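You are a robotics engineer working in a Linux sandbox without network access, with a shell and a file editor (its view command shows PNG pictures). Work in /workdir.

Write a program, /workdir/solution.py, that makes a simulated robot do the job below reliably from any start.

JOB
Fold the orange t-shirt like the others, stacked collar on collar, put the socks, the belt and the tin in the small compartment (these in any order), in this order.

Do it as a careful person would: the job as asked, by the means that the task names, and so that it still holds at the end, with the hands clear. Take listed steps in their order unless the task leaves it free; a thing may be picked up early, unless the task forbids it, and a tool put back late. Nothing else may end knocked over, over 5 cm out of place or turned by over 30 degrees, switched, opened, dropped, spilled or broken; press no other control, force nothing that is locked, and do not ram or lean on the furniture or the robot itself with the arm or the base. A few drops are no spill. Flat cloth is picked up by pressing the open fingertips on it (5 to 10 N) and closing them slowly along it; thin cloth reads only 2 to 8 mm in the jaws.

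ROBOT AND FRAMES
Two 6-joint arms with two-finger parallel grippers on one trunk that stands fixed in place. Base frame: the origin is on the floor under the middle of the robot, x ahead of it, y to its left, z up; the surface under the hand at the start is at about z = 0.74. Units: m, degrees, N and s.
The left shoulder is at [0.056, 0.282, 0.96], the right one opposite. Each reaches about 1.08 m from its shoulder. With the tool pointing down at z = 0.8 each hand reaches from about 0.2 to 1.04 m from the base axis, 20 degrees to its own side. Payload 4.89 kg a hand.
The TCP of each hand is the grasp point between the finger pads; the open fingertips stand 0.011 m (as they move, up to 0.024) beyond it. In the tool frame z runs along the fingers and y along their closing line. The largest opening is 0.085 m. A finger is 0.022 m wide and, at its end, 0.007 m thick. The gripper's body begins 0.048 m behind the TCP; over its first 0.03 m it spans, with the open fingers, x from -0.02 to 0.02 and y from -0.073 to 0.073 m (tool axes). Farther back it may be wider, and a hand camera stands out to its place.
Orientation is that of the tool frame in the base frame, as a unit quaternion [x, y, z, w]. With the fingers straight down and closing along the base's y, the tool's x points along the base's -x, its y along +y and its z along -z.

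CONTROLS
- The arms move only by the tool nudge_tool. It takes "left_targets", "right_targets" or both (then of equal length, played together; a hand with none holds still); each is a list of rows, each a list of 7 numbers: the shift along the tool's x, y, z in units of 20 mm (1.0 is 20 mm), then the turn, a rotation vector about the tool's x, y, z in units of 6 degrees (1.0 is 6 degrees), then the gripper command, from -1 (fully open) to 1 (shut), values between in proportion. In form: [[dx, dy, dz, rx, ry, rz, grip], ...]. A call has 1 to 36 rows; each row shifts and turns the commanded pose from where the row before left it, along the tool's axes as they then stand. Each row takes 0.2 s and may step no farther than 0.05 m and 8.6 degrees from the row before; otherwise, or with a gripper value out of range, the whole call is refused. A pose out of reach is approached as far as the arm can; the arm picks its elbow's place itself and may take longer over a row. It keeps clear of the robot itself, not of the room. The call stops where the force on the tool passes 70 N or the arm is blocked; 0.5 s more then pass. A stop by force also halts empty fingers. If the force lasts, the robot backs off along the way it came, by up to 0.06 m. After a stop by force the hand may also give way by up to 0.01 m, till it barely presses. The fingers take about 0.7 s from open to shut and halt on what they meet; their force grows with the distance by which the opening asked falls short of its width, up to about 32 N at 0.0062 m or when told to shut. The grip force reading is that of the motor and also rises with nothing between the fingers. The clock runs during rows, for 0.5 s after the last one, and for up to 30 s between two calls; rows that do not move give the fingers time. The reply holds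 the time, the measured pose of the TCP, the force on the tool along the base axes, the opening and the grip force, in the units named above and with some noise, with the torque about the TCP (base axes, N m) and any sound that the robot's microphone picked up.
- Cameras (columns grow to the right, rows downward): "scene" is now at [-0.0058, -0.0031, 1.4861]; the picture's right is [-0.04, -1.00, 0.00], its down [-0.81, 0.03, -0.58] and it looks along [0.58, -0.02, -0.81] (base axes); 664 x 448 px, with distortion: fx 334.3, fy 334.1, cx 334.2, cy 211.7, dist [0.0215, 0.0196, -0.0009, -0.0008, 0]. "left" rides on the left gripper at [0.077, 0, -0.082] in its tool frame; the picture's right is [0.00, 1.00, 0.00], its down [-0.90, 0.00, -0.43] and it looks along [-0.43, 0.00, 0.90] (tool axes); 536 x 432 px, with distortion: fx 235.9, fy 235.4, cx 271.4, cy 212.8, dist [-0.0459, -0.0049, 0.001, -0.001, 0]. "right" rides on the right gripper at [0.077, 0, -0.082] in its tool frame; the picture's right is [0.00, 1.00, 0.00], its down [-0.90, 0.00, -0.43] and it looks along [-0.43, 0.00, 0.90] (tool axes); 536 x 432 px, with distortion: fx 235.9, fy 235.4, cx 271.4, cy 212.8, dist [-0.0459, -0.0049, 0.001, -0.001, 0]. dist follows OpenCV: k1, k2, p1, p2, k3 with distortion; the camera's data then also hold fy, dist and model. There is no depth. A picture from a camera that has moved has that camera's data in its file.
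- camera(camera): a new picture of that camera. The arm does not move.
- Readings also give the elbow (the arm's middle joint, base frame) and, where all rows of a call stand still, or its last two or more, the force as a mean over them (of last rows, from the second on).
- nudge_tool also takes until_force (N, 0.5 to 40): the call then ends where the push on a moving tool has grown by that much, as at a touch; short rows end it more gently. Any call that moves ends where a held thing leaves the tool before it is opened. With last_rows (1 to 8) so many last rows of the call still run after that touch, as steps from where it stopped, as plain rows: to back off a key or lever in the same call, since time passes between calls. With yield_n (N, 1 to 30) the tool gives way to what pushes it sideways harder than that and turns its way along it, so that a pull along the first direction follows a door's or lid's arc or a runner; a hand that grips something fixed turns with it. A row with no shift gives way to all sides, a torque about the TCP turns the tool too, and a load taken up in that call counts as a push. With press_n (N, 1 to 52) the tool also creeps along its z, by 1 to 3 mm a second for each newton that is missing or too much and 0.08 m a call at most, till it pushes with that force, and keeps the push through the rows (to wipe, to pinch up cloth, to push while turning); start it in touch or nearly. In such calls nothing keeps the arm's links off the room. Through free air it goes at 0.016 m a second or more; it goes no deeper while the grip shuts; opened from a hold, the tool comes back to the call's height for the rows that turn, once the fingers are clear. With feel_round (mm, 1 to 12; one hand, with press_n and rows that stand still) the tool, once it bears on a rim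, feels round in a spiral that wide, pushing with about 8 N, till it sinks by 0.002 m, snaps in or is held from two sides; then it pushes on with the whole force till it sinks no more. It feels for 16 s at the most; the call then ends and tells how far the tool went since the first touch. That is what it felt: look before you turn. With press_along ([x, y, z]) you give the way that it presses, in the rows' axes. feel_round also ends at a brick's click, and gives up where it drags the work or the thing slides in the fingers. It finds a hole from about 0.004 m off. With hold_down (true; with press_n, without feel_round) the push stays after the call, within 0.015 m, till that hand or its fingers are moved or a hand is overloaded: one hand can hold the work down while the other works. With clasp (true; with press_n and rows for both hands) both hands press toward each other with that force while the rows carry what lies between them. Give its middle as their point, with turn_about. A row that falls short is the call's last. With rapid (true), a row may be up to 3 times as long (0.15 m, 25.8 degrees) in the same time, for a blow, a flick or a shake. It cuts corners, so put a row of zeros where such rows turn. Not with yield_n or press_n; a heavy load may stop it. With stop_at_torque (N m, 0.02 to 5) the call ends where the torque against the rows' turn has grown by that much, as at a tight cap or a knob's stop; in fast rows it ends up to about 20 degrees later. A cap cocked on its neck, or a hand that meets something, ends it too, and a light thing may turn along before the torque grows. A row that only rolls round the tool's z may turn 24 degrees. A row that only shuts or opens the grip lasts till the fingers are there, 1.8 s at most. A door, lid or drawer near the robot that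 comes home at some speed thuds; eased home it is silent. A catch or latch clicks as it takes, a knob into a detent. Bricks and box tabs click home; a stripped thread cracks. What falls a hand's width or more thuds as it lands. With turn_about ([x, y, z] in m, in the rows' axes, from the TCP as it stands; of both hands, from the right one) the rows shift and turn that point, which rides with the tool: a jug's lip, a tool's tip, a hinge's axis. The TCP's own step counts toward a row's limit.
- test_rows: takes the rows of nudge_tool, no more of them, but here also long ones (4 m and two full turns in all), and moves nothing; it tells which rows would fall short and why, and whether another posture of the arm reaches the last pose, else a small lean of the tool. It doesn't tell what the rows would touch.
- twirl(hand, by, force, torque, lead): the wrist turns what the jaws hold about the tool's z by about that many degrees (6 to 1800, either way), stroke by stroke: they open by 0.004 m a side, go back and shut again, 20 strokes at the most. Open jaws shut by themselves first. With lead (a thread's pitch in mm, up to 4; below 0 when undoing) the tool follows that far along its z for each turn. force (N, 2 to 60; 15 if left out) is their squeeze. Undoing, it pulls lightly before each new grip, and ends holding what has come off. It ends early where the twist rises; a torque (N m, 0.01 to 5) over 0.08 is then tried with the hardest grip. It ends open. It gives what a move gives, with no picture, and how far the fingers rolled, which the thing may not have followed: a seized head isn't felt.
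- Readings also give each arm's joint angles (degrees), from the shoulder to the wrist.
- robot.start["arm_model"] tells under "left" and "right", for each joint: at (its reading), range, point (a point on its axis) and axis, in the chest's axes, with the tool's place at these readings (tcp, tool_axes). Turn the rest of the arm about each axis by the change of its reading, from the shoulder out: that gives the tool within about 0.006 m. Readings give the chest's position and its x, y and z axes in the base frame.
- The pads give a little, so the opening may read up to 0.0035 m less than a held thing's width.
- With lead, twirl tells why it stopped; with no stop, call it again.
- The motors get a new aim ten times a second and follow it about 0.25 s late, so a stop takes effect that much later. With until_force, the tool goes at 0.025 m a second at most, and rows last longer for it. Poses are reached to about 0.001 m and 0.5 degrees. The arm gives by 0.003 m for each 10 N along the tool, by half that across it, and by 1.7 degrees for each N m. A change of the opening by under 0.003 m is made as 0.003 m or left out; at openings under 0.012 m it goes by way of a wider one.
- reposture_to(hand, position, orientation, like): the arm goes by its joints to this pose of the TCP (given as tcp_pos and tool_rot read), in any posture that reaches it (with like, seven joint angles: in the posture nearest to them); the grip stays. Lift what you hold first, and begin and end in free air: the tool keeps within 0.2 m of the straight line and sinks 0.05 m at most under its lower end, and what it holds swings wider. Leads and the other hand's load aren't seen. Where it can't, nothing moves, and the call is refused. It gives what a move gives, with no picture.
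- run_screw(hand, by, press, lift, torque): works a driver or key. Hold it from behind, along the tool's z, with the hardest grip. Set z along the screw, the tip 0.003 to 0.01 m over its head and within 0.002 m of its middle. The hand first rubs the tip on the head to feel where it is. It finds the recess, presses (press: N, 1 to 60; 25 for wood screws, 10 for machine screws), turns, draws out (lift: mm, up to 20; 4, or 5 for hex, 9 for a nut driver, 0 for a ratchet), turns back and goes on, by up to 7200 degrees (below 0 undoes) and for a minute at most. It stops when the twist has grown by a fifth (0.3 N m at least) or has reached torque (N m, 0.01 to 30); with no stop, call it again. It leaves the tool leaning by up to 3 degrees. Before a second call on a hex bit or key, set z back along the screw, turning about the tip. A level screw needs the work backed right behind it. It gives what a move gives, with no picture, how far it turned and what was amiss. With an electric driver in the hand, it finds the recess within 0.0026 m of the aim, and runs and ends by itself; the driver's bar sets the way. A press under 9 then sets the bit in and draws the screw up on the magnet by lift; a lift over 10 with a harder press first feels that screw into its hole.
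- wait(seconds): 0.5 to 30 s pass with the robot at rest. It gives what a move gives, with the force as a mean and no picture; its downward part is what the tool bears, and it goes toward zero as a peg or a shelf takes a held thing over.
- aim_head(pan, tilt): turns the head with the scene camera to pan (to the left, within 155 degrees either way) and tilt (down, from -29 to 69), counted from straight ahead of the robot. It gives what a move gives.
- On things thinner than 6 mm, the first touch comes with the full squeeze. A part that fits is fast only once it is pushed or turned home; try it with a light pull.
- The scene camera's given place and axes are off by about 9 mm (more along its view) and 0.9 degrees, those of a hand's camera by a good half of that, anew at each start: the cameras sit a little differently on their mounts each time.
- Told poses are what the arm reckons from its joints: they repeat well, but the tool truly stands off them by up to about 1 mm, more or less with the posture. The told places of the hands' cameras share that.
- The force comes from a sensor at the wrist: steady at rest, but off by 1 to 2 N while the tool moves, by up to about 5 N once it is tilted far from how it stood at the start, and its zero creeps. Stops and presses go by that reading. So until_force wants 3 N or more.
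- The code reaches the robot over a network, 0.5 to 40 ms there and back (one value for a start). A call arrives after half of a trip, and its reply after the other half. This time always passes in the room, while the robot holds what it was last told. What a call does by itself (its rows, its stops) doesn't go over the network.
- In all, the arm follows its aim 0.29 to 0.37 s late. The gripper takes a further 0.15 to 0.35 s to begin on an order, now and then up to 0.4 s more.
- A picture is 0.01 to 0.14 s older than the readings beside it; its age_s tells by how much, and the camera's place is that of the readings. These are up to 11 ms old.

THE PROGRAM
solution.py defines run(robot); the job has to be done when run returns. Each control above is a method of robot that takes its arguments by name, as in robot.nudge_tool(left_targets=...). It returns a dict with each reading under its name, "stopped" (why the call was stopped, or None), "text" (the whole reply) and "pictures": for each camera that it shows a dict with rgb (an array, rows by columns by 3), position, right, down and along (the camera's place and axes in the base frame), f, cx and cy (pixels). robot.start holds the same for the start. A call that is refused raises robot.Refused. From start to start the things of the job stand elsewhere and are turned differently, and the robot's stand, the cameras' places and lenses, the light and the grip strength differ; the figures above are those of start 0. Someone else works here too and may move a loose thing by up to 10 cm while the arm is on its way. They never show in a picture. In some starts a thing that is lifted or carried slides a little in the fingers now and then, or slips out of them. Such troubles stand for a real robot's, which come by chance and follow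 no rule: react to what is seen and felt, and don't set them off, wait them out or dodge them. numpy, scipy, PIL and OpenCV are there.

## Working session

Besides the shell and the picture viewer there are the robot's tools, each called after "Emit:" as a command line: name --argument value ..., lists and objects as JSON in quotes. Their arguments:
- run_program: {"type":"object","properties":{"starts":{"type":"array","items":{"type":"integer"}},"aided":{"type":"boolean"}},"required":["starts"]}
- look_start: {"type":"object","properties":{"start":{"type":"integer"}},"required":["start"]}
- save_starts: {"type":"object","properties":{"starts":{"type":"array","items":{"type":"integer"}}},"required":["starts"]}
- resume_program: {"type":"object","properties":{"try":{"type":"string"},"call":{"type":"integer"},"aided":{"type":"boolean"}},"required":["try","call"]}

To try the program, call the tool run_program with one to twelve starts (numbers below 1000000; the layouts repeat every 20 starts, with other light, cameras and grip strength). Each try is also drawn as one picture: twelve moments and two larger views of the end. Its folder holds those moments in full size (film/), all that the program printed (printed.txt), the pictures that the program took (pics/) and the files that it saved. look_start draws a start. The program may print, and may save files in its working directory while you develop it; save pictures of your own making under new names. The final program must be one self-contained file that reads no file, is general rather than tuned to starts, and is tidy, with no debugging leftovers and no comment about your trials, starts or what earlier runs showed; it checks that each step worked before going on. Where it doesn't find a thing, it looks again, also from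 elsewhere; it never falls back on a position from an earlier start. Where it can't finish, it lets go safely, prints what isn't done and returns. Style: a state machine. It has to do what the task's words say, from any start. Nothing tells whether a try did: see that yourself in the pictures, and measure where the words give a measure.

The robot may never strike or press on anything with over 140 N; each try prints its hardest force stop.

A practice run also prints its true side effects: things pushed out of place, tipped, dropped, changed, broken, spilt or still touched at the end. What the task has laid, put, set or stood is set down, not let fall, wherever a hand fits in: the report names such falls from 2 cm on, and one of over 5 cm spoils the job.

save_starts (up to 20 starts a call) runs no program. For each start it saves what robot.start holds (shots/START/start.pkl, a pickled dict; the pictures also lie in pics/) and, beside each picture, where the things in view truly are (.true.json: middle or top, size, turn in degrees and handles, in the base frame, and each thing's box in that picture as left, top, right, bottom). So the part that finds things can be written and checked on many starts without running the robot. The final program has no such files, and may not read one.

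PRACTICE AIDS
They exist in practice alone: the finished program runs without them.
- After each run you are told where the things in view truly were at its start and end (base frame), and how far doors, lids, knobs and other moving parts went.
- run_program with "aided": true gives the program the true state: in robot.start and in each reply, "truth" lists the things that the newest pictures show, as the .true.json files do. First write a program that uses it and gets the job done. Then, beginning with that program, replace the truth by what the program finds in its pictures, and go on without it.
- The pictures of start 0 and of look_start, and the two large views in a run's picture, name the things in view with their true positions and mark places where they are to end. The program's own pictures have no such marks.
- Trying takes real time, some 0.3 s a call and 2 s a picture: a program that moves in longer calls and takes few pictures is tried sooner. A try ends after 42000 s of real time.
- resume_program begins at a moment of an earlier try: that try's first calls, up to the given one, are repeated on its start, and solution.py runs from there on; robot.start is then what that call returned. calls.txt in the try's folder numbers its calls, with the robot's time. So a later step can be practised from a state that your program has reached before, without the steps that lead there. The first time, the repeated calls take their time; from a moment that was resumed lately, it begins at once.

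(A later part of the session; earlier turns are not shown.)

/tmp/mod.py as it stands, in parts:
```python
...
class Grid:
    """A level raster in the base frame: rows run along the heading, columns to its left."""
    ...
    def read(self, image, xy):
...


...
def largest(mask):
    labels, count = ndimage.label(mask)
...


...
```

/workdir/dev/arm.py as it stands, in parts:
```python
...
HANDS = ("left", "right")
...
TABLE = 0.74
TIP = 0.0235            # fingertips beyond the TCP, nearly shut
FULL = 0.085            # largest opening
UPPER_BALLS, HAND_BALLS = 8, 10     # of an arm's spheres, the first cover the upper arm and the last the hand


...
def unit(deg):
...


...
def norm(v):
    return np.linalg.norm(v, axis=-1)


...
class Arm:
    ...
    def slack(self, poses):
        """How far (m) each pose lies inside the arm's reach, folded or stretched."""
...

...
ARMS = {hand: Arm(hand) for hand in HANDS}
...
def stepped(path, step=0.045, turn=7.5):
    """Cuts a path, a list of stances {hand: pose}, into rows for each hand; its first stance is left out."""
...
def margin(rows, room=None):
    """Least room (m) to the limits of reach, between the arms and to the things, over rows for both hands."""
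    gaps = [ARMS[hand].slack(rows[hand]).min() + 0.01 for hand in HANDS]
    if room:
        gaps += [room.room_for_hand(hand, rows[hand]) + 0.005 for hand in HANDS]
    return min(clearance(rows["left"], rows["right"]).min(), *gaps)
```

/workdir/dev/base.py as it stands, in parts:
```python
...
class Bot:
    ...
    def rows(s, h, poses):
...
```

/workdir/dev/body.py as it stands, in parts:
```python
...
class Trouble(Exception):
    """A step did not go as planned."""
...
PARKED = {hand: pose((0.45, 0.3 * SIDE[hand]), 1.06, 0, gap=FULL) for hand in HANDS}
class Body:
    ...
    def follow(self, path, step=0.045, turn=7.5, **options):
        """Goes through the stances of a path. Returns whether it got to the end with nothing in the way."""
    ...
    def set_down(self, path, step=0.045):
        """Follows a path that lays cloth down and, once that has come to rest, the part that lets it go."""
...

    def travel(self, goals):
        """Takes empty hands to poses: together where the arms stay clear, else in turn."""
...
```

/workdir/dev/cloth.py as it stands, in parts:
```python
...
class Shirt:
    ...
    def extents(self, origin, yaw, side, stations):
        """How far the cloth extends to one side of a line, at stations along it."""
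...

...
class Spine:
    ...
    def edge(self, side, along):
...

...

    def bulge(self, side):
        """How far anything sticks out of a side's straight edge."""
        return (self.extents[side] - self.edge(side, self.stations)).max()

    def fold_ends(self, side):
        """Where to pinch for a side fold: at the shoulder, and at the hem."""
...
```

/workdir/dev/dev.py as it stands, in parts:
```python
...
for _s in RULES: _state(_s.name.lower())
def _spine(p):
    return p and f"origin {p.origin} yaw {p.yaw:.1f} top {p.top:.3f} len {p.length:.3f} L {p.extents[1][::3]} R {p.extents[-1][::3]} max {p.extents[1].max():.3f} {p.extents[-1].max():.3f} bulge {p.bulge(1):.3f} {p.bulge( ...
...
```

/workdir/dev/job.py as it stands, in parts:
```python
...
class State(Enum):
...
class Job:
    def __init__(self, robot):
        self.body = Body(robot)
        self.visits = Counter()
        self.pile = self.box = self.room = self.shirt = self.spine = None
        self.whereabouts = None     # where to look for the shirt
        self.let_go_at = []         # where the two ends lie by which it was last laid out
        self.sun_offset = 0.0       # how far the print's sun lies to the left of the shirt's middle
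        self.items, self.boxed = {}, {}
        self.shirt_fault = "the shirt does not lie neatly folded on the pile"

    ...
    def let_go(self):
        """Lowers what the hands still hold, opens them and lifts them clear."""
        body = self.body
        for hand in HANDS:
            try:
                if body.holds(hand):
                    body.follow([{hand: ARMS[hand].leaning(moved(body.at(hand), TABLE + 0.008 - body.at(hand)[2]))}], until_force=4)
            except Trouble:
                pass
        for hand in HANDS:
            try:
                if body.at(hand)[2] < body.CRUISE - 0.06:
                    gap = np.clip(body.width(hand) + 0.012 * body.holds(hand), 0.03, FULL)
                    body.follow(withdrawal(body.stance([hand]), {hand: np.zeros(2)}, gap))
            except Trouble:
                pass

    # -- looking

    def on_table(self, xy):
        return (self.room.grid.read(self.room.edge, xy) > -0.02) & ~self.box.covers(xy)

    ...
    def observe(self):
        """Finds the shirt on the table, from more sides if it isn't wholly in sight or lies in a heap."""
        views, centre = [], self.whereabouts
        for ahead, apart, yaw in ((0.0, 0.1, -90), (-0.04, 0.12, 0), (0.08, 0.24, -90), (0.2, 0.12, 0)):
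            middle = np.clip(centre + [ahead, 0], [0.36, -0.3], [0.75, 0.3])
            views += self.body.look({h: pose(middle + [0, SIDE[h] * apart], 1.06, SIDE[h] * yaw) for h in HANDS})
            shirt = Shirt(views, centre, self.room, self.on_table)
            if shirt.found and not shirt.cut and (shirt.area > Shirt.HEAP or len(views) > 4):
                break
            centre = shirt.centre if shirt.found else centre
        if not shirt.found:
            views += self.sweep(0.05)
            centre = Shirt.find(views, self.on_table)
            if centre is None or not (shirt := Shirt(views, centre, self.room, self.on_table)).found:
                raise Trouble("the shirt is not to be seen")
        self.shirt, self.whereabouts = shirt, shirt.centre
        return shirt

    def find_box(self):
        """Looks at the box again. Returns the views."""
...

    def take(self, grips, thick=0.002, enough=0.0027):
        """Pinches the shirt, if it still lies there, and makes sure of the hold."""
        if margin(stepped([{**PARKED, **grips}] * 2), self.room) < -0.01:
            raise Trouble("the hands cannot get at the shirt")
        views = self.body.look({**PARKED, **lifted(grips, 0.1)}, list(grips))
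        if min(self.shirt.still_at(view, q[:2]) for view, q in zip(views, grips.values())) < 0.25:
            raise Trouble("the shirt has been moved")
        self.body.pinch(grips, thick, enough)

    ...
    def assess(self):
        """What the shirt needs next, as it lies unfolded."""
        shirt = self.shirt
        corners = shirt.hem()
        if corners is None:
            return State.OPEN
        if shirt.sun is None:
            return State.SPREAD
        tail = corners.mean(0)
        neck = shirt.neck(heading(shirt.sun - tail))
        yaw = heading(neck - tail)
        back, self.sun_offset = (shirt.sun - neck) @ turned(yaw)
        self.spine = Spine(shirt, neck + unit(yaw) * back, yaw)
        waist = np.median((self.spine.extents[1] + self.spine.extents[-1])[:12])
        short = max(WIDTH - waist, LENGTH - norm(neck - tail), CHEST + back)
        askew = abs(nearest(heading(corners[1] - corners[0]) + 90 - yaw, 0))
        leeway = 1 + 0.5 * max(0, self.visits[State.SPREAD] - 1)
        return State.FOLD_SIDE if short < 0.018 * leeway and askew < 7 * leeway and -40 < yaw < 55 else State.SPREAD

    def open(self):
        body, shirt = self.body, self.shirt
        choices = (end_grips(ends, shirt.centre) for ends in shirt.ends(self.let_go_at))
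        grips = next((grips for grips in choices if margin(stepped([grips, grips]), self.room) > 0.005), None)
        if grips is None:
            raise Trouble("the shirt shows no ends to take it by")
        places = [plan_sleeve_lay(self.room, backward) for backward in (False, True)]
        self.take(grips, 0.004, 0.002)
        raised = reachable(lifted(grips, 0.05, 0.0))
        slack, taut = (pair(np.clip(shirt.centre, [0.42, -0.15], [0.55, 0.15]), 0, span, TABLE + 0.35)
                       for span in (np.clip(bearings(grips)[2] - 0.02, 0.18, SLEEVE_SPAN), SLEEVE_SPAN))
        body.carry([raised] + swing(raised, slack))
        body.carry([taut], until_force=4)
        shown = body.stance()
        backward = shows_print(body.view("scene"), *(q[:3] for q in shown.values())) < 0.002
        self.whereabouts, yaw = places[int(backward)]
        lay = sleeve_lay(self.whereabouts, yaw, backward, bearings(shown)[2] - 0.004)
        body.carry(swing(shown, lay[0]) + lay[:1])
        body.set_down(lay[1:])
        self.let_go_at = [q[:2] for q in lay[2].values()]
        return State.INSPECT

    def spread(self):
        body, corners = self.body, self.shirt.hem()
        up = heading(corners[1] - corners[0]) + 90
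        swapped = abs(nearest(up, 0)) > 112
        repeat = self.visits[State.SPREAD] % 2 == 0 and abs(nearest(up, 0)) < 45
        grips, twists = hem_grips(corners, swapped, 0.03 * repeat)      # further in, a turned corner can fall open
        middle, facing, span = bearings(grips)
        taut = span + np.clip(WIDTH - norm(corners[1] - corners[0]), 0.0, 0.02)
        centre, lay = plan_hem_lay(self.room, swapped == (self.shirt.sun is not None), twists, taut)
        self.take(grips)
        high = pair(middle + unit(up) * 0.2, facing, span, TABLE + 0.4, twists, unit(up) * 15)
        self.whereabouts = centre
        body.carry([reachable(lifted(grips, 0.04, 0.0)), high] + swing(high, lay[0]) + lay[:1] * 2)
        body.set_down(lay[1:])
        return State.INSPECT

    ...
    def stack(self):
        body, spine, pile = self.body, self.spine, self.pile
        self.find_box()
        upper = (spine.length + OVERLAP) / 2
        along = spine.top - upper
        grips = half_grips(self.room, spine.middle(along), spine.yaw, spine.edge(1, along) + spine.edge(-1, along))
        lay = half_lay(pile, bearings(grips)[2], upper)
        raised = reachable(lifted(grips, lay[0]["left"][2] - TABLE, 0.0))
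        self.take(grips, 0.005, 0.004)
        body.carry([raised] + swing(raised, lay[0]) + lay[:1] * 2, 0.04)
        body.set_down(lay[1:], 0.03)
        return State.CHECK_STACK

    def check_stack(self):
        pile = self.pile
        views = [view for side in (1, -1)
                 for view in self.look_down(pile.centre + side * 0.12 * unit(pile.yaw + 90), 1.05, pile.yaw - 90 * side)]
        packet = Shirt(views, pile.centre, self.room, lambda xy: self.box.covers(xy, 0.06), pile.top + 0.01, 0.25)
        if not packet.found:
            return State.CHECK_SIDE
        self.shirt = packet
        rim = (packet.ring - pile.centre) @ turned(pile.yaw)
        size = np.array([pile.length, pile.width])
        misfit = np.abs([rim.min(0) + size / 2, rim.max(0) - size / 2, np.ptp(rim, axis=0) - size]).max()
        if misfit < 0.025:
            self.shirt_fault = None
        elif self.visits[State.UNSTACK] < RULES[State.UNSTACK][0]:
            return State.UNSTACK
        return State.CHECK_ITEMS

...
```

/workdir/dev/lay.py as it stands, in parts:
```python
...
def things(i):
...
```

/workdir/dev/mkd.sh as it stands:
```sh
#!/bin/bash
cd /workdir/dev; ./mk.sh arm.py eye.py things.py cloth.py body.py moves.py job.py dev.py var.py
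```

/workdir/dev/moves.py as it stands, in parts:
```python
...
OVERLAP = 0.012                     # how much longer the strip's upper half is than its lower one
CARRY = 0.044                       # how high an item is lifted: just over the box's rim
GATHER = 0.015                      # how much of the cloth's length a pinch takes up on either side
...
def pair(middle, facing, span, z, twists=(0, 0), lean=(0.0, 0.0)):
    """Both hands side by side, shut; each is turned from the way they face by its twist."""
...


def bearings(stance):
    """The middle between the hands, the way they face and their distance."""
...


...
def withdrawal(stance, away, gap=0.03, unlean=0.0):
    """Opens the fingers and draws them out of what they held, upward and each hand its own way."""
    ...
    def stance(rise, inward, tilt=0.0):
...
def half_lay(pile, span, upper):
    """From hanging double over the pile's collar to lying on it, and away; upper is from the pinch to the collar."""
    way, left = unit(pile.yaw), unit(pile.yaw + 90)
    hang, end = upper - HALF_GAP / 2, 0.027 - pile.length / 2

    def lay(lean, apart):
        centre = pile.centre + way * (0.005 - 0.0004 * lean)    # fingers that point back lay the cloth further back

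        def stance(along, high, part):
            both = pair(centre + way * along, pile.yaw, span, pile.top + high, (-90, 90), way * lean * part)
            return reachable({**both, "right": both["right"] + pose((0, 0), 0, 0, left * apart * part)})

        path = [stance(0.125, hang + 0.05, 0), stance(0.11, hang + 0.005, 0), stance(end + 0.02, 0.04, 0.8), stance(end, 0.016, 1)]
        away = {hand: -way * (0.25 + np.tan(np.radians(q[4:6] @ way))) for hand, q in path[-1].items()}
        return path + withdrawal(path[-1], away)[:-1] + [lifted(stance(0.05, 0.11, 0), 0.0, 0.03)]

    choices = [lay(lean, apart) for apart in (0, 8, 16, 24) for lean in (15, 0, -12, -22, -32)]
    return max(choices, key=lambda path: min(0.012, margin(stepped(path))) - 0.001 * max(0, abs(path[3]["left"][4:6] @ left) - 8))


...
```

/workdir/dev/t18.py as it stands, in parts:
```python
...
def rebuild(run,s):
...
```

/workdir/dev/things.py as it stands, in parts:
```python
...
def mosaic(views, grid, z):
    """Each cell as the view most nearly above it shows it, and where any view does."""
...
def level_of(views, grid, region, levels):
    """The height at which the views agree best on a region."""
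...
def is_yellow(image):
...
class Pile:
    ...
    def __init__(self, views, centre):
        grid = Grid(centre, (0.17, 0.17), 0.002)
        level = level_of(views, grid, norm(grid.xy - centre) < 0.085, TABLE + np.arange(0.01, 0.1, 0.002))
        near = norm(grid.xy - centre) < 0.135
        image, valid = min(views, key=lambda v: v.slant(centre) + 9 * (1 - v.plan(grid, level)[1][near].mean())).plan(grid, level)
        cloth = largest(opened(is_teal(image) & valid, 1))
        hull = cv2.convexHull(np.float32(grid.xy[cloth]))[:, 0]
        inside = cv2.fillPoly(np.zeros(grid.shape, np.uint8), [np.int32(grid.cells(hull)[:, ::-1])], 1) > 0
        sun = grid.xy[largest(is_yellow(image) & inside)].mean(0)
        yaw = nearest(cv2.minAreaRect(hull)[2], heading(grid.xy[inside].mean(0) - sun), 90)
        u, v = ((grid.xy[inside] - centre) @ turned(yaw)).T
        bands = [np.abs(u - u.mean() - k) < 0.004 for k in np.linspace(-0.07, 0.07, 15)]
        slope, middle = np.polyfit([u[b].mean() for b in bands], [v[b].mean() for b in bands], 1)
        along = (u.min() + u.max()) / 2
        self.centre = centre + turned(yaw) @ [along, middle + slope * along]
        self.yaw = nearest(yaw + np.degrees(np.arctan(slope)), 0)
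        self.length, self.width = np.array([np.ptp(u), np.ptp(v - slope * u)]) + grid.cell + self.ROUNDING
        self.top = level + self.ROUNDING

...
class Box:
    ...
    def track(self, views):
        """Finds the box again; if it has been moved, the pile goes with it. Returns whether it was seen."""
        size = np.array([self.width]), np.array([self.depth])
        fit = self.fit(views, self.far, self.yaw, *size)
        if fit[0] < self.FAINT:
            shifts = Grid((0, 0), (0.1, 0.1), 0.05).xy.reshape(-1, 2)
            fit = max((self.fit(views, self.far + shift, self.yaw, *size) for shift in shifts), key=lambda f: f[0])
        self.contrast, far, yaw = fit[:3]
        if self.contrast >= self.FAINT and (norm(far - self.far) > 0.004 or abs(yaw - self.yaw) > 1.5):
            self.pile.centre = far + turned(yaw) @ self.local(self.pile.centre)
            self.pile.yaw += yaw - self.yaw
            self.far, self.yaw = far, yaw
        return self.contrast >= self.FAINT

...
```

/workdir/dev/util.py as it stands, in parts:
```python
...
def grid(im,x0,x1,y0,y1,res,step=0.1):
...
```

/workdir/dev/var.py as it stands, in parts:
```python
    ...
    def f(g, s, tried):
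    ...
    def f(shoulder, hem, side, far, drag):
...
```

```bash
cd /workdir/dev; cat v3.py lib.py; cat fake2.py; cat ../runs/014_start30/calls.txt | head -20; ls ../runs/014_start30 ../runs/014_start30/pics | head -40
```

```text
"""v3.py run state starts... : plan views of the pictures taken in the given state (first occurrence(s))"""
from lib import *
import re
m=module('arm','eye','things','cloth')
def parse(run,s):
    L=open(f'/workdir/runs/{run}_start{s}/log.txt').read().splitlines(); S=[]
    for l in L:
        if l.startswith('== STATE'): S.append(dict(name=l.split()[-1],pics=[],lines=[],truth=None))
        elif S:
            S[-1]['lines'].append(l); k=re.match(r'\[\s*(\d+)\] camera (\w+)',l)
            if k: S[-1]['pics'].append((int(k[1]),k[2]))
            if 'TRUTH orange' in l: S[-1]['truth']=eval(l.split('t-shirt ')[1])
    return S
def setup(run,s):
    V,c=views(m,run,s); S=parse(run,s)
    files=sorted(glob.glob(f'/workdir/runs/{run}_start{s}/pics/*.png')); files=[f for f in files if not os.path.basename(f).startswith('000')]
    k=0
    for st in S:
        st['views']=[]
        for n,cam in st['pics']:
            f=files[k]; k+=1; assert f.endswith(cam+'.png'),(f,cam); v=m.View(pic(f),c.get(cam) or m.Camera()); v.file=f; st['views'].append(v)
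    W=S[0]['views']; m.balance(W[:8]); m.calibrate(W[:9])
    return S
if __name__=='__main__':
    run,state,half=sys.argv[1],sys.argv[2],float(sys.argv[3]); ims=[]
    for s in sys.argv[4:]:
        S=setup(run,s); T=truth(int(s)); last=None
        for i,st in enumerate(S):
            last=st['truth'] or last
            if st['name'] in state.split(',') and st['views']:
                if st['name']=='check_stack':
                    p=T['folded t-shirt']; g=m.Grid(p['centre'],(half,half),half/150,m.nearest(p['yaw']+90,0,180)); im,_=m.mosaic(st['views'][:2],g,0.80)
                    im=np.uint8(np.clip(im,0,255)); a=np.int32(g.middle-np.array([0.1145,0.0945])/g.cell); b=np.int32(g.middle+np.array([0.1145,0.0945])/g.cell); cv2.rectangle(im,tuple(a[::-1].tolist()),tuple(b[::-1].tolist()),(0,0,255),1)
                else:
                    g=m.Grid(last['centre'],(half,half),half/130); im,_=m.mosaic(st['views'][:2],g,0.743)
                ims.append(label(up(im),f"{s}:{i}{st['name'][:8]}"))
    sheet(ims,4 if 'stack' in state else 5,'/tmp/a.png')
import glob,json,os,sys,types,cv2,numpy as np
def module(*names):
    m=types.ModuleType('m'); src=''.join(open('/workdir/dev/'+n+'.py').read() for n in names); open('/tmp/mod.py','w').write(src); exec(compile(src,'/tmp/mod.py','exec'),m.__dict__); return m
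def pic(f):
    d=json.load(open(f[:-4]+'.json')); d['rgb']=cv2.imread(f)[:,:,::-1].copy(); return d
def views(m,run,s,skip0=True):
    cams={h:m.Camera() for h in m.HANDS}; out=[]
    for f in sorted(glob.glob(f'/workdir/runs/{run}_start{s}/pics/*.png')):
        n,h=os.path.basename(f)[:-4].split('_')
        if h in cams and (n!='000' or not skip0):
            v=m.View(pic(f),cams[h]); v.n=int(n); v.hand=h; out.append(v)
    return out,cams
def truth(s):
    T={}
    for k in (s%20,s%20+20):
      for f in glob.glob(f'/workdir/shots/{k}/pics/*.true.json'):
        for t in json.load(open(f))['things']:
            n=t['name']
            if n=='folded t-shirt' and t['centre'][2]<0.77: continue
            T.setdefault(n,t)
    return T
def up(im):
    im=np.asarray(im)
    if im.dtype==bool: im=im*255
    return np.ascontiguousarray(np.clip(im,0,255).astype(np.uint8)[::-1,::-1])
from util import sheet,label
SURVEY=[62,69,78,70,72,77,71,73,75,67,76,61]
np.set_printoptions(precision=3,suppress=True,linewidth=200)
"""dry run of the dev solution: real survey pictures, then drawn shirts; checks reach/clearance of every row"""
import sys, os, glob, json, pickle, numpy as np, cv2, importlib.util
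from scipy.spatial.transform import Rotation
from lib import truth, pic
class Refused(Exception): pass
def rect(t,g=0):
    a=np.radians(t['yaw']); u=np.array([np.cos(a),np.sin(a)]); v=np.array([-u[1],u[0]]); c=np.array(t['centre'][:2]); s=t['size']
    return np.array([c+i*u*(s[0]/2+g)+j*v*(s[1]/2+g) for i,j in ((1,1),(1,-1),(-1,-1),(-1,1))])
class Fake:
    Refused=Refused
    def __init__(s,st,m):
        s.start=pickle.load(open(f'/workdir/shots/{st}/start.pkl','rb')); s.r=dict(s.start); s.m=m; s.worst=[]; s.tag=''; s.w=0.005
    def nudge_tool(s,left_targets=None,right_targets=None,rapid=False,**kw):
        k=3 if rapid else 1; m=s.m; R_={h:[] for h in m.HANDS}; b=s.job.body
        n=len(left_targets or right_targets); assert n<=36
        for i in range(n):
            for h,rows in (('left',left_targets),('right',right_targets)):
                if rows:
                    r=np.array(rows[i]); p=np.array(s.r[h+'_tcp_pos']); R=Rotation.from_quat(s.r[h+'_tool_rot'])
                    assert np.linalg.norm(r[:3])*0.02<=0.05*k and np.linalg.norm(r[3:6])*6<=8.6*k and abs(r[6])<=1,(s.tag,h,r)
                    s.r[h+'_tcp_pos']=list(p+R.apply(r[:3]*0.02)); s.r[h+'_tool_rot']=list((R*Rotation.from_rotvec(r[3:6]*6,degrees=True)).as_quat()); s.r[h+'_grip_width']=max(s.w,(1-r[6])/2*0.085)
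                b.reading=s.r; q=b.at(h); q[6]=s.r[h+'_grip_width']; R_[h].append(q)
        R_={h:np.array(v) for h,v in R_.items()}
        sl=min(m.ARMS[h].slack(R_[h]).min() for h in m.HANDS); cl=m.clearance(R_['left'],R_['right']).min(); rm=min(b.room.room_for_hand(h,R_[h]) for h in m.HANDS) if b.room else 1
        lean=max(m.norm(r[:,4:6]).max() for r in R_.values())
        if sl<0 or cl<0.008 or (rm<0.003 and s.tag!='fetch') or lean>42: s.worst.append(f"{s.tag}:{'T' if rapid else ''}n{n} sl{sl:.3f} cl{cl:.3f} rm{rm:.3f} lean{lean:.0f}")
        s.r['time_s']+=n*0.2+0.5
        return dict(s.r)
    def wait(s,seconds): s.r['time_s']+=seconds; return dict(s.r)
def load():
    sp=importlib.util.spec_from_file_location('sol','/workdir/solution.py'); m=importlib.util.module_from_spec(sp); sp.loader.exec_module(m); return m
def dry(st,typeA):
    os.makedirs(f'/tmp/x_start{st}',exist_ok=True); os.chdir(f'/tmp/x_start{st}'); open('log.txt','w')
    m=load(); f=Fake(st%20,m); job=m.Job(f); f.job=job; T=truth(st)
    pics=sorted(glob.glob(f'/workdir/runs/009_start{st}/pics/*[lr]???*.png')); pics=[p for p in pics if not os.path.basename(p).startswith('000')][:9]
    def view(s,c): return m.View(pic(pics.pop(0)),s.cameras[c]) if pics else None
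    m.Body.view=view; m.Shirt.still_at=lambda *a:1.0; m.shows_print=lambda *a:0.007*typeA
    plans=[]; bp=m.best_place
    def best(*a): r=bp(*a); plans.append(r); return r
    m.best_place=best
    def draw(c,yaw,poly,sun):
        sh=m.Shirt.__new__(m.Shirt); g=sh.grid=m.Grid(c,(0.42,0.42),0.002); P=np.vstack([poly[0],np.array(poly[1])[::-1]*[1,-1]])@m.turned(yaw).T+c
        sh.mask=cv2.fillPoly(np.zeros(g.shape,np.uint8),[np.int32(np.round(g.cells(P))[:,::-1])],1)>0; sh.found=True; sh.cut=False; sh.area=sh.mask.sum()*4e-6; sh.centre=g.xy[sh.mask].mean(0)
        ring=m.outline(g,sh.mask); walk=np.r_[0,np.cumsum(m.norm(np.diff(ring,axis=0)))]; sh.ring=np.stack([np.interp(np.arange(0,walk[-1],0.002),walk,k) for k in ring.T],1); sh.sun=c+m.unit(yaw)*sun; return sh
    FL=[(-.21,.16),(.03,.157),(.02,.195),(.09,.235),(.18,.15),(.2,.06)]; ST=[(-.21,m.FOLD_LINE[1]+.003),(.2,m.FOLD_LINE[0]+.003)]; L1=[(-.15,.15),(.07,.15),(.1,.21),(.14,.2)]
    def obs(shape,sun,k):
        def o():
            job.body.look({h:m.pose(np.clip(plans[k][0],[0.36,-0.3],[0.75,0.3])+[0,m.SIDE[h]*0.1],1.06,-90*m.SIDE[h]) for h in m.HANDS})
            job.shirt=draw(*plans[k],shape,sun); return job.shirt
        job.observe=o
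    def step(name,want=None):
        f.tag=name; job.visits[m.State[name.upper()]]+=name!='survey' or 1; r=getattr(job,name)(); assert want is None or r.name==want,(name,r)
    step('survey','OPEN'); m.Box.track=lambda *a:True
    step('open'); obs((L1,L1),0.12,0 if typeA else 1); step('inspect','SPREAD'); step('spread'); obs((FL,FL),0.077,2); step('inspect','FOLD_SIDE'); step('fold_side')
    obs((ST,FL),0.077,2); step('check_side','FOLD_SIDE'); step('fold_side'); obs((ST,ST),0.077,2); step('check_side','STACK'); step('stack')
    PK=[(-.11,.08),(.1,.095)]; job.shirt=draw(job.pile.centre,job.pile.yaw,(PK,PK),-0.03); job.body.travel(m.PARKED); job.whereabouts=plans[2][0]; step('unstack')
    its=dict(job.items); f.w=0.04; job.find_items=lambda *a:dict(its)
    for n in m.ITEMS:
        step('fetch'); it=its[n]; it.centre=job.body.at('left')[:2]; job.boxed[n]=it
    L=open('log.txt').read().splitlines()
    print(st,'A' if typeA else 'B',f"t={f.r['time_s']:.0f}",[x.split('best_place')[1].replace('array','') for x in L if 'best_place' in x],'\n   ',f.worst)
for st in map(int,sys.argv[1:]): dry(st,st%20 in (0,2,3,5,6,8,10,11,16,18))
1 1.7 s nudge_tool
2 1.7 s camera
3 1.8 s camera
4 3.7 s nudge_tool
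5 3.7 s camera
6 3.7 s camera
7 7.1 s nudge_tool
8 7.1 s camera
9 7.1 s camera
10 9.1 s nudge_tool
11 9.1 s camera
12 9.2 s camera
13 11.0 s nudge_tool
14 11.1 s camera
15 21.0 s nudge_tool
16 21.0 s camera
17 21.0 s camera
18 22.7 s nudge_tool
19 29.0 s nudge_tool
20 31.9 s nudge_tool
../runs/014_start30:
calls.txt
film
film.png
log.txt
pics
printed.txt
solution.py

../runs/014_start30/pics:
000_left.json
000_left.png
000_right.json
000_right.png
000_scene.json
000_scene.png
002_left.json
002_left.png
003_right.json
003_right.png
005_left.json
005_left.png
006_right.json
006_right.png
009_left.json
009_left.png
010_right.json
010_right.png
012_left.json
012_left.png
013_right.json
013_right.png
015_left.json
015_left.png
018_left.json
018_left.png
019_right.json
019_right.png
026_scene.json
026_scene.png
```

```bash
cd /workdir/dev; python3 - <<'E'
import re
def sub(f,a,b):
    s=open(f).read(); assert s.count(a)==1,(f,a,s.count(a)); open(f,'w').write(s.replace(a,b))
sub('things.py','''        level = level_of(views, grid, norm(grid.xy - centre) < 0.085, TABLE + np.arange(0.01, 0.1, 0.002))
        near = norm(grid.xy - centre) < 0.135
''','''        near = norm(grid.xy - centre) < 0.135
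        image, seen = mosaic(views, grid, TABLE + 0.04)
        sun = largest(is_yellow(image) & seen & (norm(grid.xy - centre) < 0.09))
        if not sun.any():
            raise Trouble("the pile's top shirt shows no print")
        level = level_of(views, grid, norm(grid.xy - grid.xy[sun].mean(0)) < 0.055, TABLE + np.arange(0.01, 0.1, 0.002))
''')
sub('things.py','''        fit = self.fit(views, self.far, self.yaw, *size)
        if fit[0] < self.FAINT:
            shifts = Grid((0, 0), (0.1, 0.1), 0.05).xy.reshape(-1, 2)
            fit = max((self.fit(views, self.far + shift, self.yaw, *size) for shift in shifts), key=lambda f: f[0])
        self.contrast, far, yaw = fit[:3]
''','''        places = Grid(self.far, (0.1, 0.1), 0.05).xy.reshape(-1, 2)
        rough = max((self.fit(views, place, self.yaw, *size) for place in places), key=lambda f: f[0])
        self.contrast, far, yaw = self.fit(views, *rough[1:3], *size)[:3]
''')
sub('arm.py','''    gaps = [ARMS[hand].slack(rows[hand]).min() + 0.01 for hand in HANDS]
''','''    gaps = [min(ARMS[hand].slack(rows[hand]).min() + 0.01, norm(rows[hand][:, :2]).min() - TRUNK) for hand in HANDS]
''')
sub('arm.py','''FULL = 0.085            # largest opening
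''','''FULL = 0.085            # largest opening
TRUNK = 0.24            # the fingertips come no nearer to the robot's axis
''')
sub('cloth.py','''    def bulge(self, side):
        """How far anything sticks out of a side's straight edge."""
        return (self.extents[side] - self.edge(side, self.stations)).max()

''','')
sub('dev.py','def _spine(p):','Spine.bulge = lambda s, side: (s.extents[side] - s.edge(side, s.stations)).max()\ndef _spine(p):')
sub('moves.py','''    way, left = unit(pile.yaw), unit(pile.yaw + 90)
    hang, end''','''    yaw = pile.yaw - FLARE
    way, left = unit(yaw), unit(yaw + 90)
    hang, end''')
sub('moves.py','''        centre = pile.centre + way * (0.005 - 0.0004 * lean)    # fingers that point back lay the cloth further back
''','''        centre = pile.centre - way * 0.00022 * lean - left * 0.001      # fingers that point back lay it further back
''')
sub('moves.py','pair(centre + way * along, pile.yaw, span, pile.top + high','pair(centre + way * along, yaw, span, pile.top + high')
sub('moves.py','''CARRY = 0.044 ''','''FLARE = 1.2                         # degrees to lay it askew, as the side folded first opens more while it hangs
CARRY = 0.044 ''')
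sub('job.py','''                    body.follow(withdrawal(body.stance([hand]), {hand: np.zeros(2)}, gap))
            except Trouble:
                pass
''','''                    body.follow(withdrawal(body.stance([hand]), {hand: np.zeros(2)}, gap))
            except Trouble:
                pass
        try:
            body.travel(PARKED)
        except Trouble:
            pass
''')
sub('job.py','[0.36, -0.3], [0.75, 0.3])','[0.38, -0.22], [0.75, 0.25])')
sub('job.py','''        if margin(stepped([{**PARKED, **grips}] * 2), self.room) < -0.01:
            raise Trouble("the hands cannot get at the shirt")
''','''        if not self.within_reach(grips):
            raise Trouble("the hands cannot get at the shirt")
''')
sub('job.py','''    def take(self, grips''','''    def within_reach(self, grips, spare=-0.01):
        return margin(stepped([{**PARKED, **grips}] * 2), self.room) > spare

    def take(self, grips''')
sub('job.py','if margin(stepped([grips, grips]), self.room) > 0.005), None)','if self.within_reach(grips, 0.005)), None)')
sub('job.py','''        middle, facing, span = bearings(grips)
''','''        if not self.within_reach(grips):
            return State.OPEN
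        middle, facing, span = bearings(grips)
''')
sub('job.py','''        pile = self.pile
        views = [view for side in (1, -1)''','''        self.find_box()
        pile = self.pile
        views = [view for side in (1, -1)''')
E
cat > t29.py <<'E'
from t18 import *
import time
for run,s in [a.split(':') for a in sys.argv[1:]]:
    S,pile,room,box,on=rebuild(run,s); out=[f"top {pile.top:.3f} {pile.length:.3f}x{pile.width:.3f} c{box.contrast:.2f}"]; f0=box.far.copy()
    for st in [x for x in S if x['name'] in('stack','check_items') and x['views']][:5]:
        t=time.process_time(); box.track(st['views'][:1]); out.append(f"{box.contrast:.2f} {np.int32(1000*(box.far-f0))}")
    print(run,s,*out,f"{time.process_time()-t:.1f}s",sep=' | ')
E
python3 t29.py 014:35 014:30 014:21 013:40 013:43 013:44 013:45 013:47 013:48 013:49 013:53 013:54 013:56 010:91 010:92 010:98; python3 v3.py 014 check_side 0.3 29 24
```

```text
014 | 35 | top 0.790 0.225x0.187 c0.31 | 0.40 [0 0] | 0.39 [63  6] | 0.39 [63  6] | 0.39 [63  6] | 0.39 [63  6] | 1.0s
014 | 30 | top 0.788 0.228x0.190 c0.37 | 0.40 [0 0] | 0.40 [0 0] | 0.40 [0 0] | 0.40 [0 0] | 0.40 [0 0] | 0.8s
014 | 21 | top 0.788 0.227x0.188 c0.27 | 0.38 [0 0] | 0.38 [0 0] | 0.38 [0 0] | 0.39 [0 0] | 0.39 [0 0] | 1.1s
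013 | 40 | top 0.788 0.226x0.188 c0.36 | 0.40 [0 0] | 0.40 [0 0] | 0.40 [0 0] | 0.40 [0 0] | 0.40 [0 0] | 0.9s
013 | 43 | top 0.786 0.230x0.191 c0.35 | 0.40 [0 0] | 0.40 [0 0] | 0.40 [0 0] | 0.40 [0 0] | 0.40 [0 0] | 0.9s
013 | 44 | top 0.786 0.231x0.190 c0.34 | 0.40 [0 0] | 0.40 [0 0] | 0.40 [0 0] | 0.40 [0 0] | 0.40 [0 0] | 0.8s
013 | 45 | top 0.786 0.228x0.190 c0.35 | 0.40 [0 0] | 0.40 [0 0] | 0.40 [0 0] | 0.40 [0 0] | 0.40 [0 0] | 1.0s
013 | 47 | top 0.788 0.225x0.188 c0.38 | 0.40 [0 0] | 0.40 [0 0] | 0.40 [0 0] | 0.40 [0 0] | 0.40 [0 0] | 0.8s
013 | 48 | top 0.786 0.229x0.189 c0.38 | 0.40 [0 0] | 0.40 [0 0] | 0.40 [0 0] | 0.40 [0 0] | 0.40 [0 0] | 1.3s
013 | 49 | top 0.786 0.227x0.191 c0.34 | 0.40 [0 0] | 0.40 [-1  3] | 0.40 [-1  3] | 0.40 [-1  3] | 0.40 [-1  3] | 1.3s
013 | 53 | top 0.788 0.226x0.187 c0.36 | 0.40 [0 0] | 0.40 [0 0] | 0.40 [0 0] | 0.40 [0 0] | 0.40 [0 0] | 1.3s
013 | 54 | top 0.788 0.226x0.189 c0.32 | 0.39 [0 0] | 0.39 [0 0] | 0.39 [0 0] | 0.39 [0 0] | 0.40 [0 0] | 1.0s
013 | 56 | top 0.786 0.228x0.189 c0.35 | 0.40 [0 0] | 0.40 [0 0] | 0.40 [0 0] | 0.40 [0 0] | 0.40 [0 0] | 1.0s
010 | 91 | top 0.786 0.226x0.187 c0.29 | 0.39 [0 0] | 0.39 [0 0] | 0.39 [0 0] | 0.39 [0 0] | 0.38 [0 0] | 0.8s
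010 | 92 | top 0.786 0.224x0.189 c0.35 | 0.40 [0 0] | 0.40 [0 0] | 0.40 [0 0] | 0.40 [0 0] | 0.40 [0 0] | 1.4s
010 | 98 | top 0.788 0.228x0.187 c0.35 | 0.40 [0 0] | 0.40 [0 0] | 0.40 [0 0] | 0.40 [0 0] | 0.40 [0 0] | 1.0s
```

View /tmp/a.png

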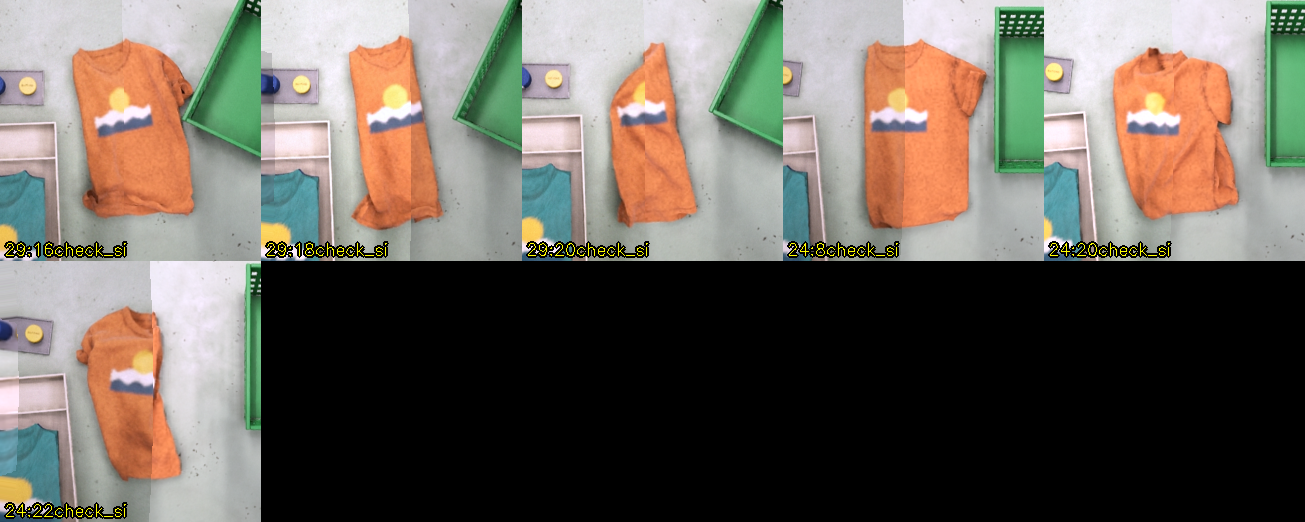

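```bash
cd /workdir/dev; python3 - <<'E'
def sub(f,a,b):
    s=open(f).read(); assert s.count(a)==1,(f,a,s.count(a)); open(f,'w').write(s.replace(a,b))
sub('job.py','leeway = 1 + 0.5 * max(0, self.visits[State.SPREAD] - 1)','leeway = 1 + 0.5 * max(0, self.spreads - 1)')
sub('job.py','repeat = self.visits[State.SPREAD] % 2 == 0 and','repeat = self.spreads % 2 == 1 and')
sub('job.py','''        body.set_down(lay[1:])
        return State.INSPECT

    def unfolded''','''        body.set_down(lay[1:])
        self.spreads += 1
        return State.INSPECT

    def unfolded''')
sub('job.py','''        self.let_go_at = [q[:2] for q in lay[2].values()]
''','''        self.let_go_at, self.spreads = [q[:2] for q in lay[2].values()], 0
''')
sub('job.py','''        self.sun_offset = 0.0 ''','''        self.spreads = 0            # how often it has been spread by the hem since
        self.sun_offset = 0.0 ''')
s=open('arm.py').read()
open('arm.py','w').write('''"""Folds the orange t-shirt onto the pile in the gift box, then puts the socks, the belt and the tin in its small compartment.

The shirt is lifted by two ends and laid out, spread by its hem with the print up, folded under along both
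sides, and laid on the pile hanging double from its middle. Class Job is the state machine; every step is
checked with the hands' cameras or the fingers before the next one begins.
"""
'''+s)
E
echo "" > var.py; ./mkd.sh; python3 fake2.py 62 69 78 70 72 77 71 73 75 67 76 61 2>&1 | cut -c1-420
```

```text
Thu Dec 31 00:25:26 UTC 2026
62 A t=131 [' (0.6s): (([ 0.6 , -0.06]), -70) room 0.040 cost 0.012', ' (0.4s): (([ 0.58, -0.02]), 98) room 0.025 cost 0.010', ' (0.3s): (([ 0.6 , -0.02]), 5) room 0.016 cost 0.000'] 
    []
69 B t=133 [' (0.7s): (([ 0.46, -0.1 ]), -40) room -0.007 cost 0.003', ' (0.5s): (([0.54, 0.02]), 98) room -0.007 cost 0.000', ' (1.6s): (([0.62, 0.01]), 5) room -0.010 cost 0.003'] 
    []
78 A t=129 [' (1.3s): (([ 0.78, -0.04]), 60) room 0.022 cost 0.015', ' (1.3s): (([ 0.5 , -0.02]), 98) room 0.005 cost 0.000', ' (2.0s): (([ 0.6 , -0.03]), 0) room 0.005 cost 0.000'] 
    []
70 A t=139 [' (1.9s): (([0.72, 0.04]), -90) room 0.015 cost 0.018', ' (0.2s): (([0.48, 0.08]), 90) room 0.015 cost 0.000', ' (8.1s): (([0.48, 0.02]), 20) room -0.010 cost 0.000'] 
    []
72 B t=135 [' (0.8s): (([0.78, 0.05]), 20) room 0.043 cost 0.000', ' (0.9s): (([0.58, 0.  ]), -98) room 0.045 cost 0.000', ' (4.3s): (([0.62, 0.01]), -10) room 0.035 cost 0.000'] 
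    []
77 B t=132 [' (0.5s): (([ 0.58, -0.07]), -70) room 0.025 cost 0.012', ' (0.2s): (([ 0.52, -0.03]), 82) room 0.015 cost 0.004', ' (0.4s): (([ 0.54, -0.06]), 5) room 0.010 cost 0.000'] 
    []
71 A t=133 [' (1.5s): (([ 0.6, -0.1]), -70) room 0.030 cost 0.012', ' (0.1s): (([ 0.6 , -0.02]), 90) room 0.045 cost 0.000', ' (4.1s): (([ 0.66, -0.05]), 5) room 0.020 cost 0.005'] 
    []
73 B t=138 [' (0.2s): (([ 0.64, -0.02]), -30) room 0.057 cost 0.000', ' (1.5s): (([ 0.68, -0.01]), 98) room 0.040 cost 0.006', ' (0.4s): (([ 0.6 , -0.02]), 0) room 0.030 cost 0.000'] 
    ['spread:n29 sl0.009 cl0.004 rm0.030 lean25']
75 B t=135 [' (0.3s): (([0.52, 0.08]), 30) room 0.071 cost 0.000', ' (0.5s): (([0.5 , 0.09]), 90) room 0.060 cost 0.000', ' (1.7s): (([0.52, 0.05]), 30) room 0.049 cost 0.000'] 
    []
67 B t=133 [' (2.0s): (([ 0.78, -0.08]), 20) room 0.045 cost 0.004', ' (0.2s): (([ 0.5 , -0.11]), 90) room 0.050 cost 0.000', ' (1.5s): (([ 0.58, -0.12]), 0) room 0.043 cost 0.000'] 
    []
76 A t=127 [' (0.5s): (([ 0.46, -0.17]), -30) room 0.021 cost 0.000', ' (0.4s): (([ 0.42, -0.14]), 75) room 0.010 cost 0.000', ' (0.3s): (([ 0.48, -0.1 ]), 10) room 0.020 cost 0.000'] 
    []
61 B t=137 [' (0.3s): (([ 0.6 , -0.09]), -30) room 0.030 cost 0.000', ' (0.1s): (([ 0.56, -0.02]), 90) room 0.030 cost 0.000', ' (1.8s): (([ 0.62, -0.09]), 40) room 0.015 cost 0.003'] 
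    []
```

```bash
cd /workdir/dev; cat > mkf.sh <<'E'
#!/bin/bash
cd /workdir/dev; ./mk.sh arm.py eye.py things.py cloth.py body.py moves.py job.py
E
chmod +x mkf.sh; ./mkf.sh; wc /workdir/solution.py; python3 -m pyflakes /workdir/solution.py 2>&1 | head; mkdir -p ../dev_bak015; cp *.py ../dev_bak015
```

```text
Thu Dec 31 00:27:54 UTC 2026
 1539  9634 76377 /workdir/solution.py
python3.13: No module named pyflakes
```

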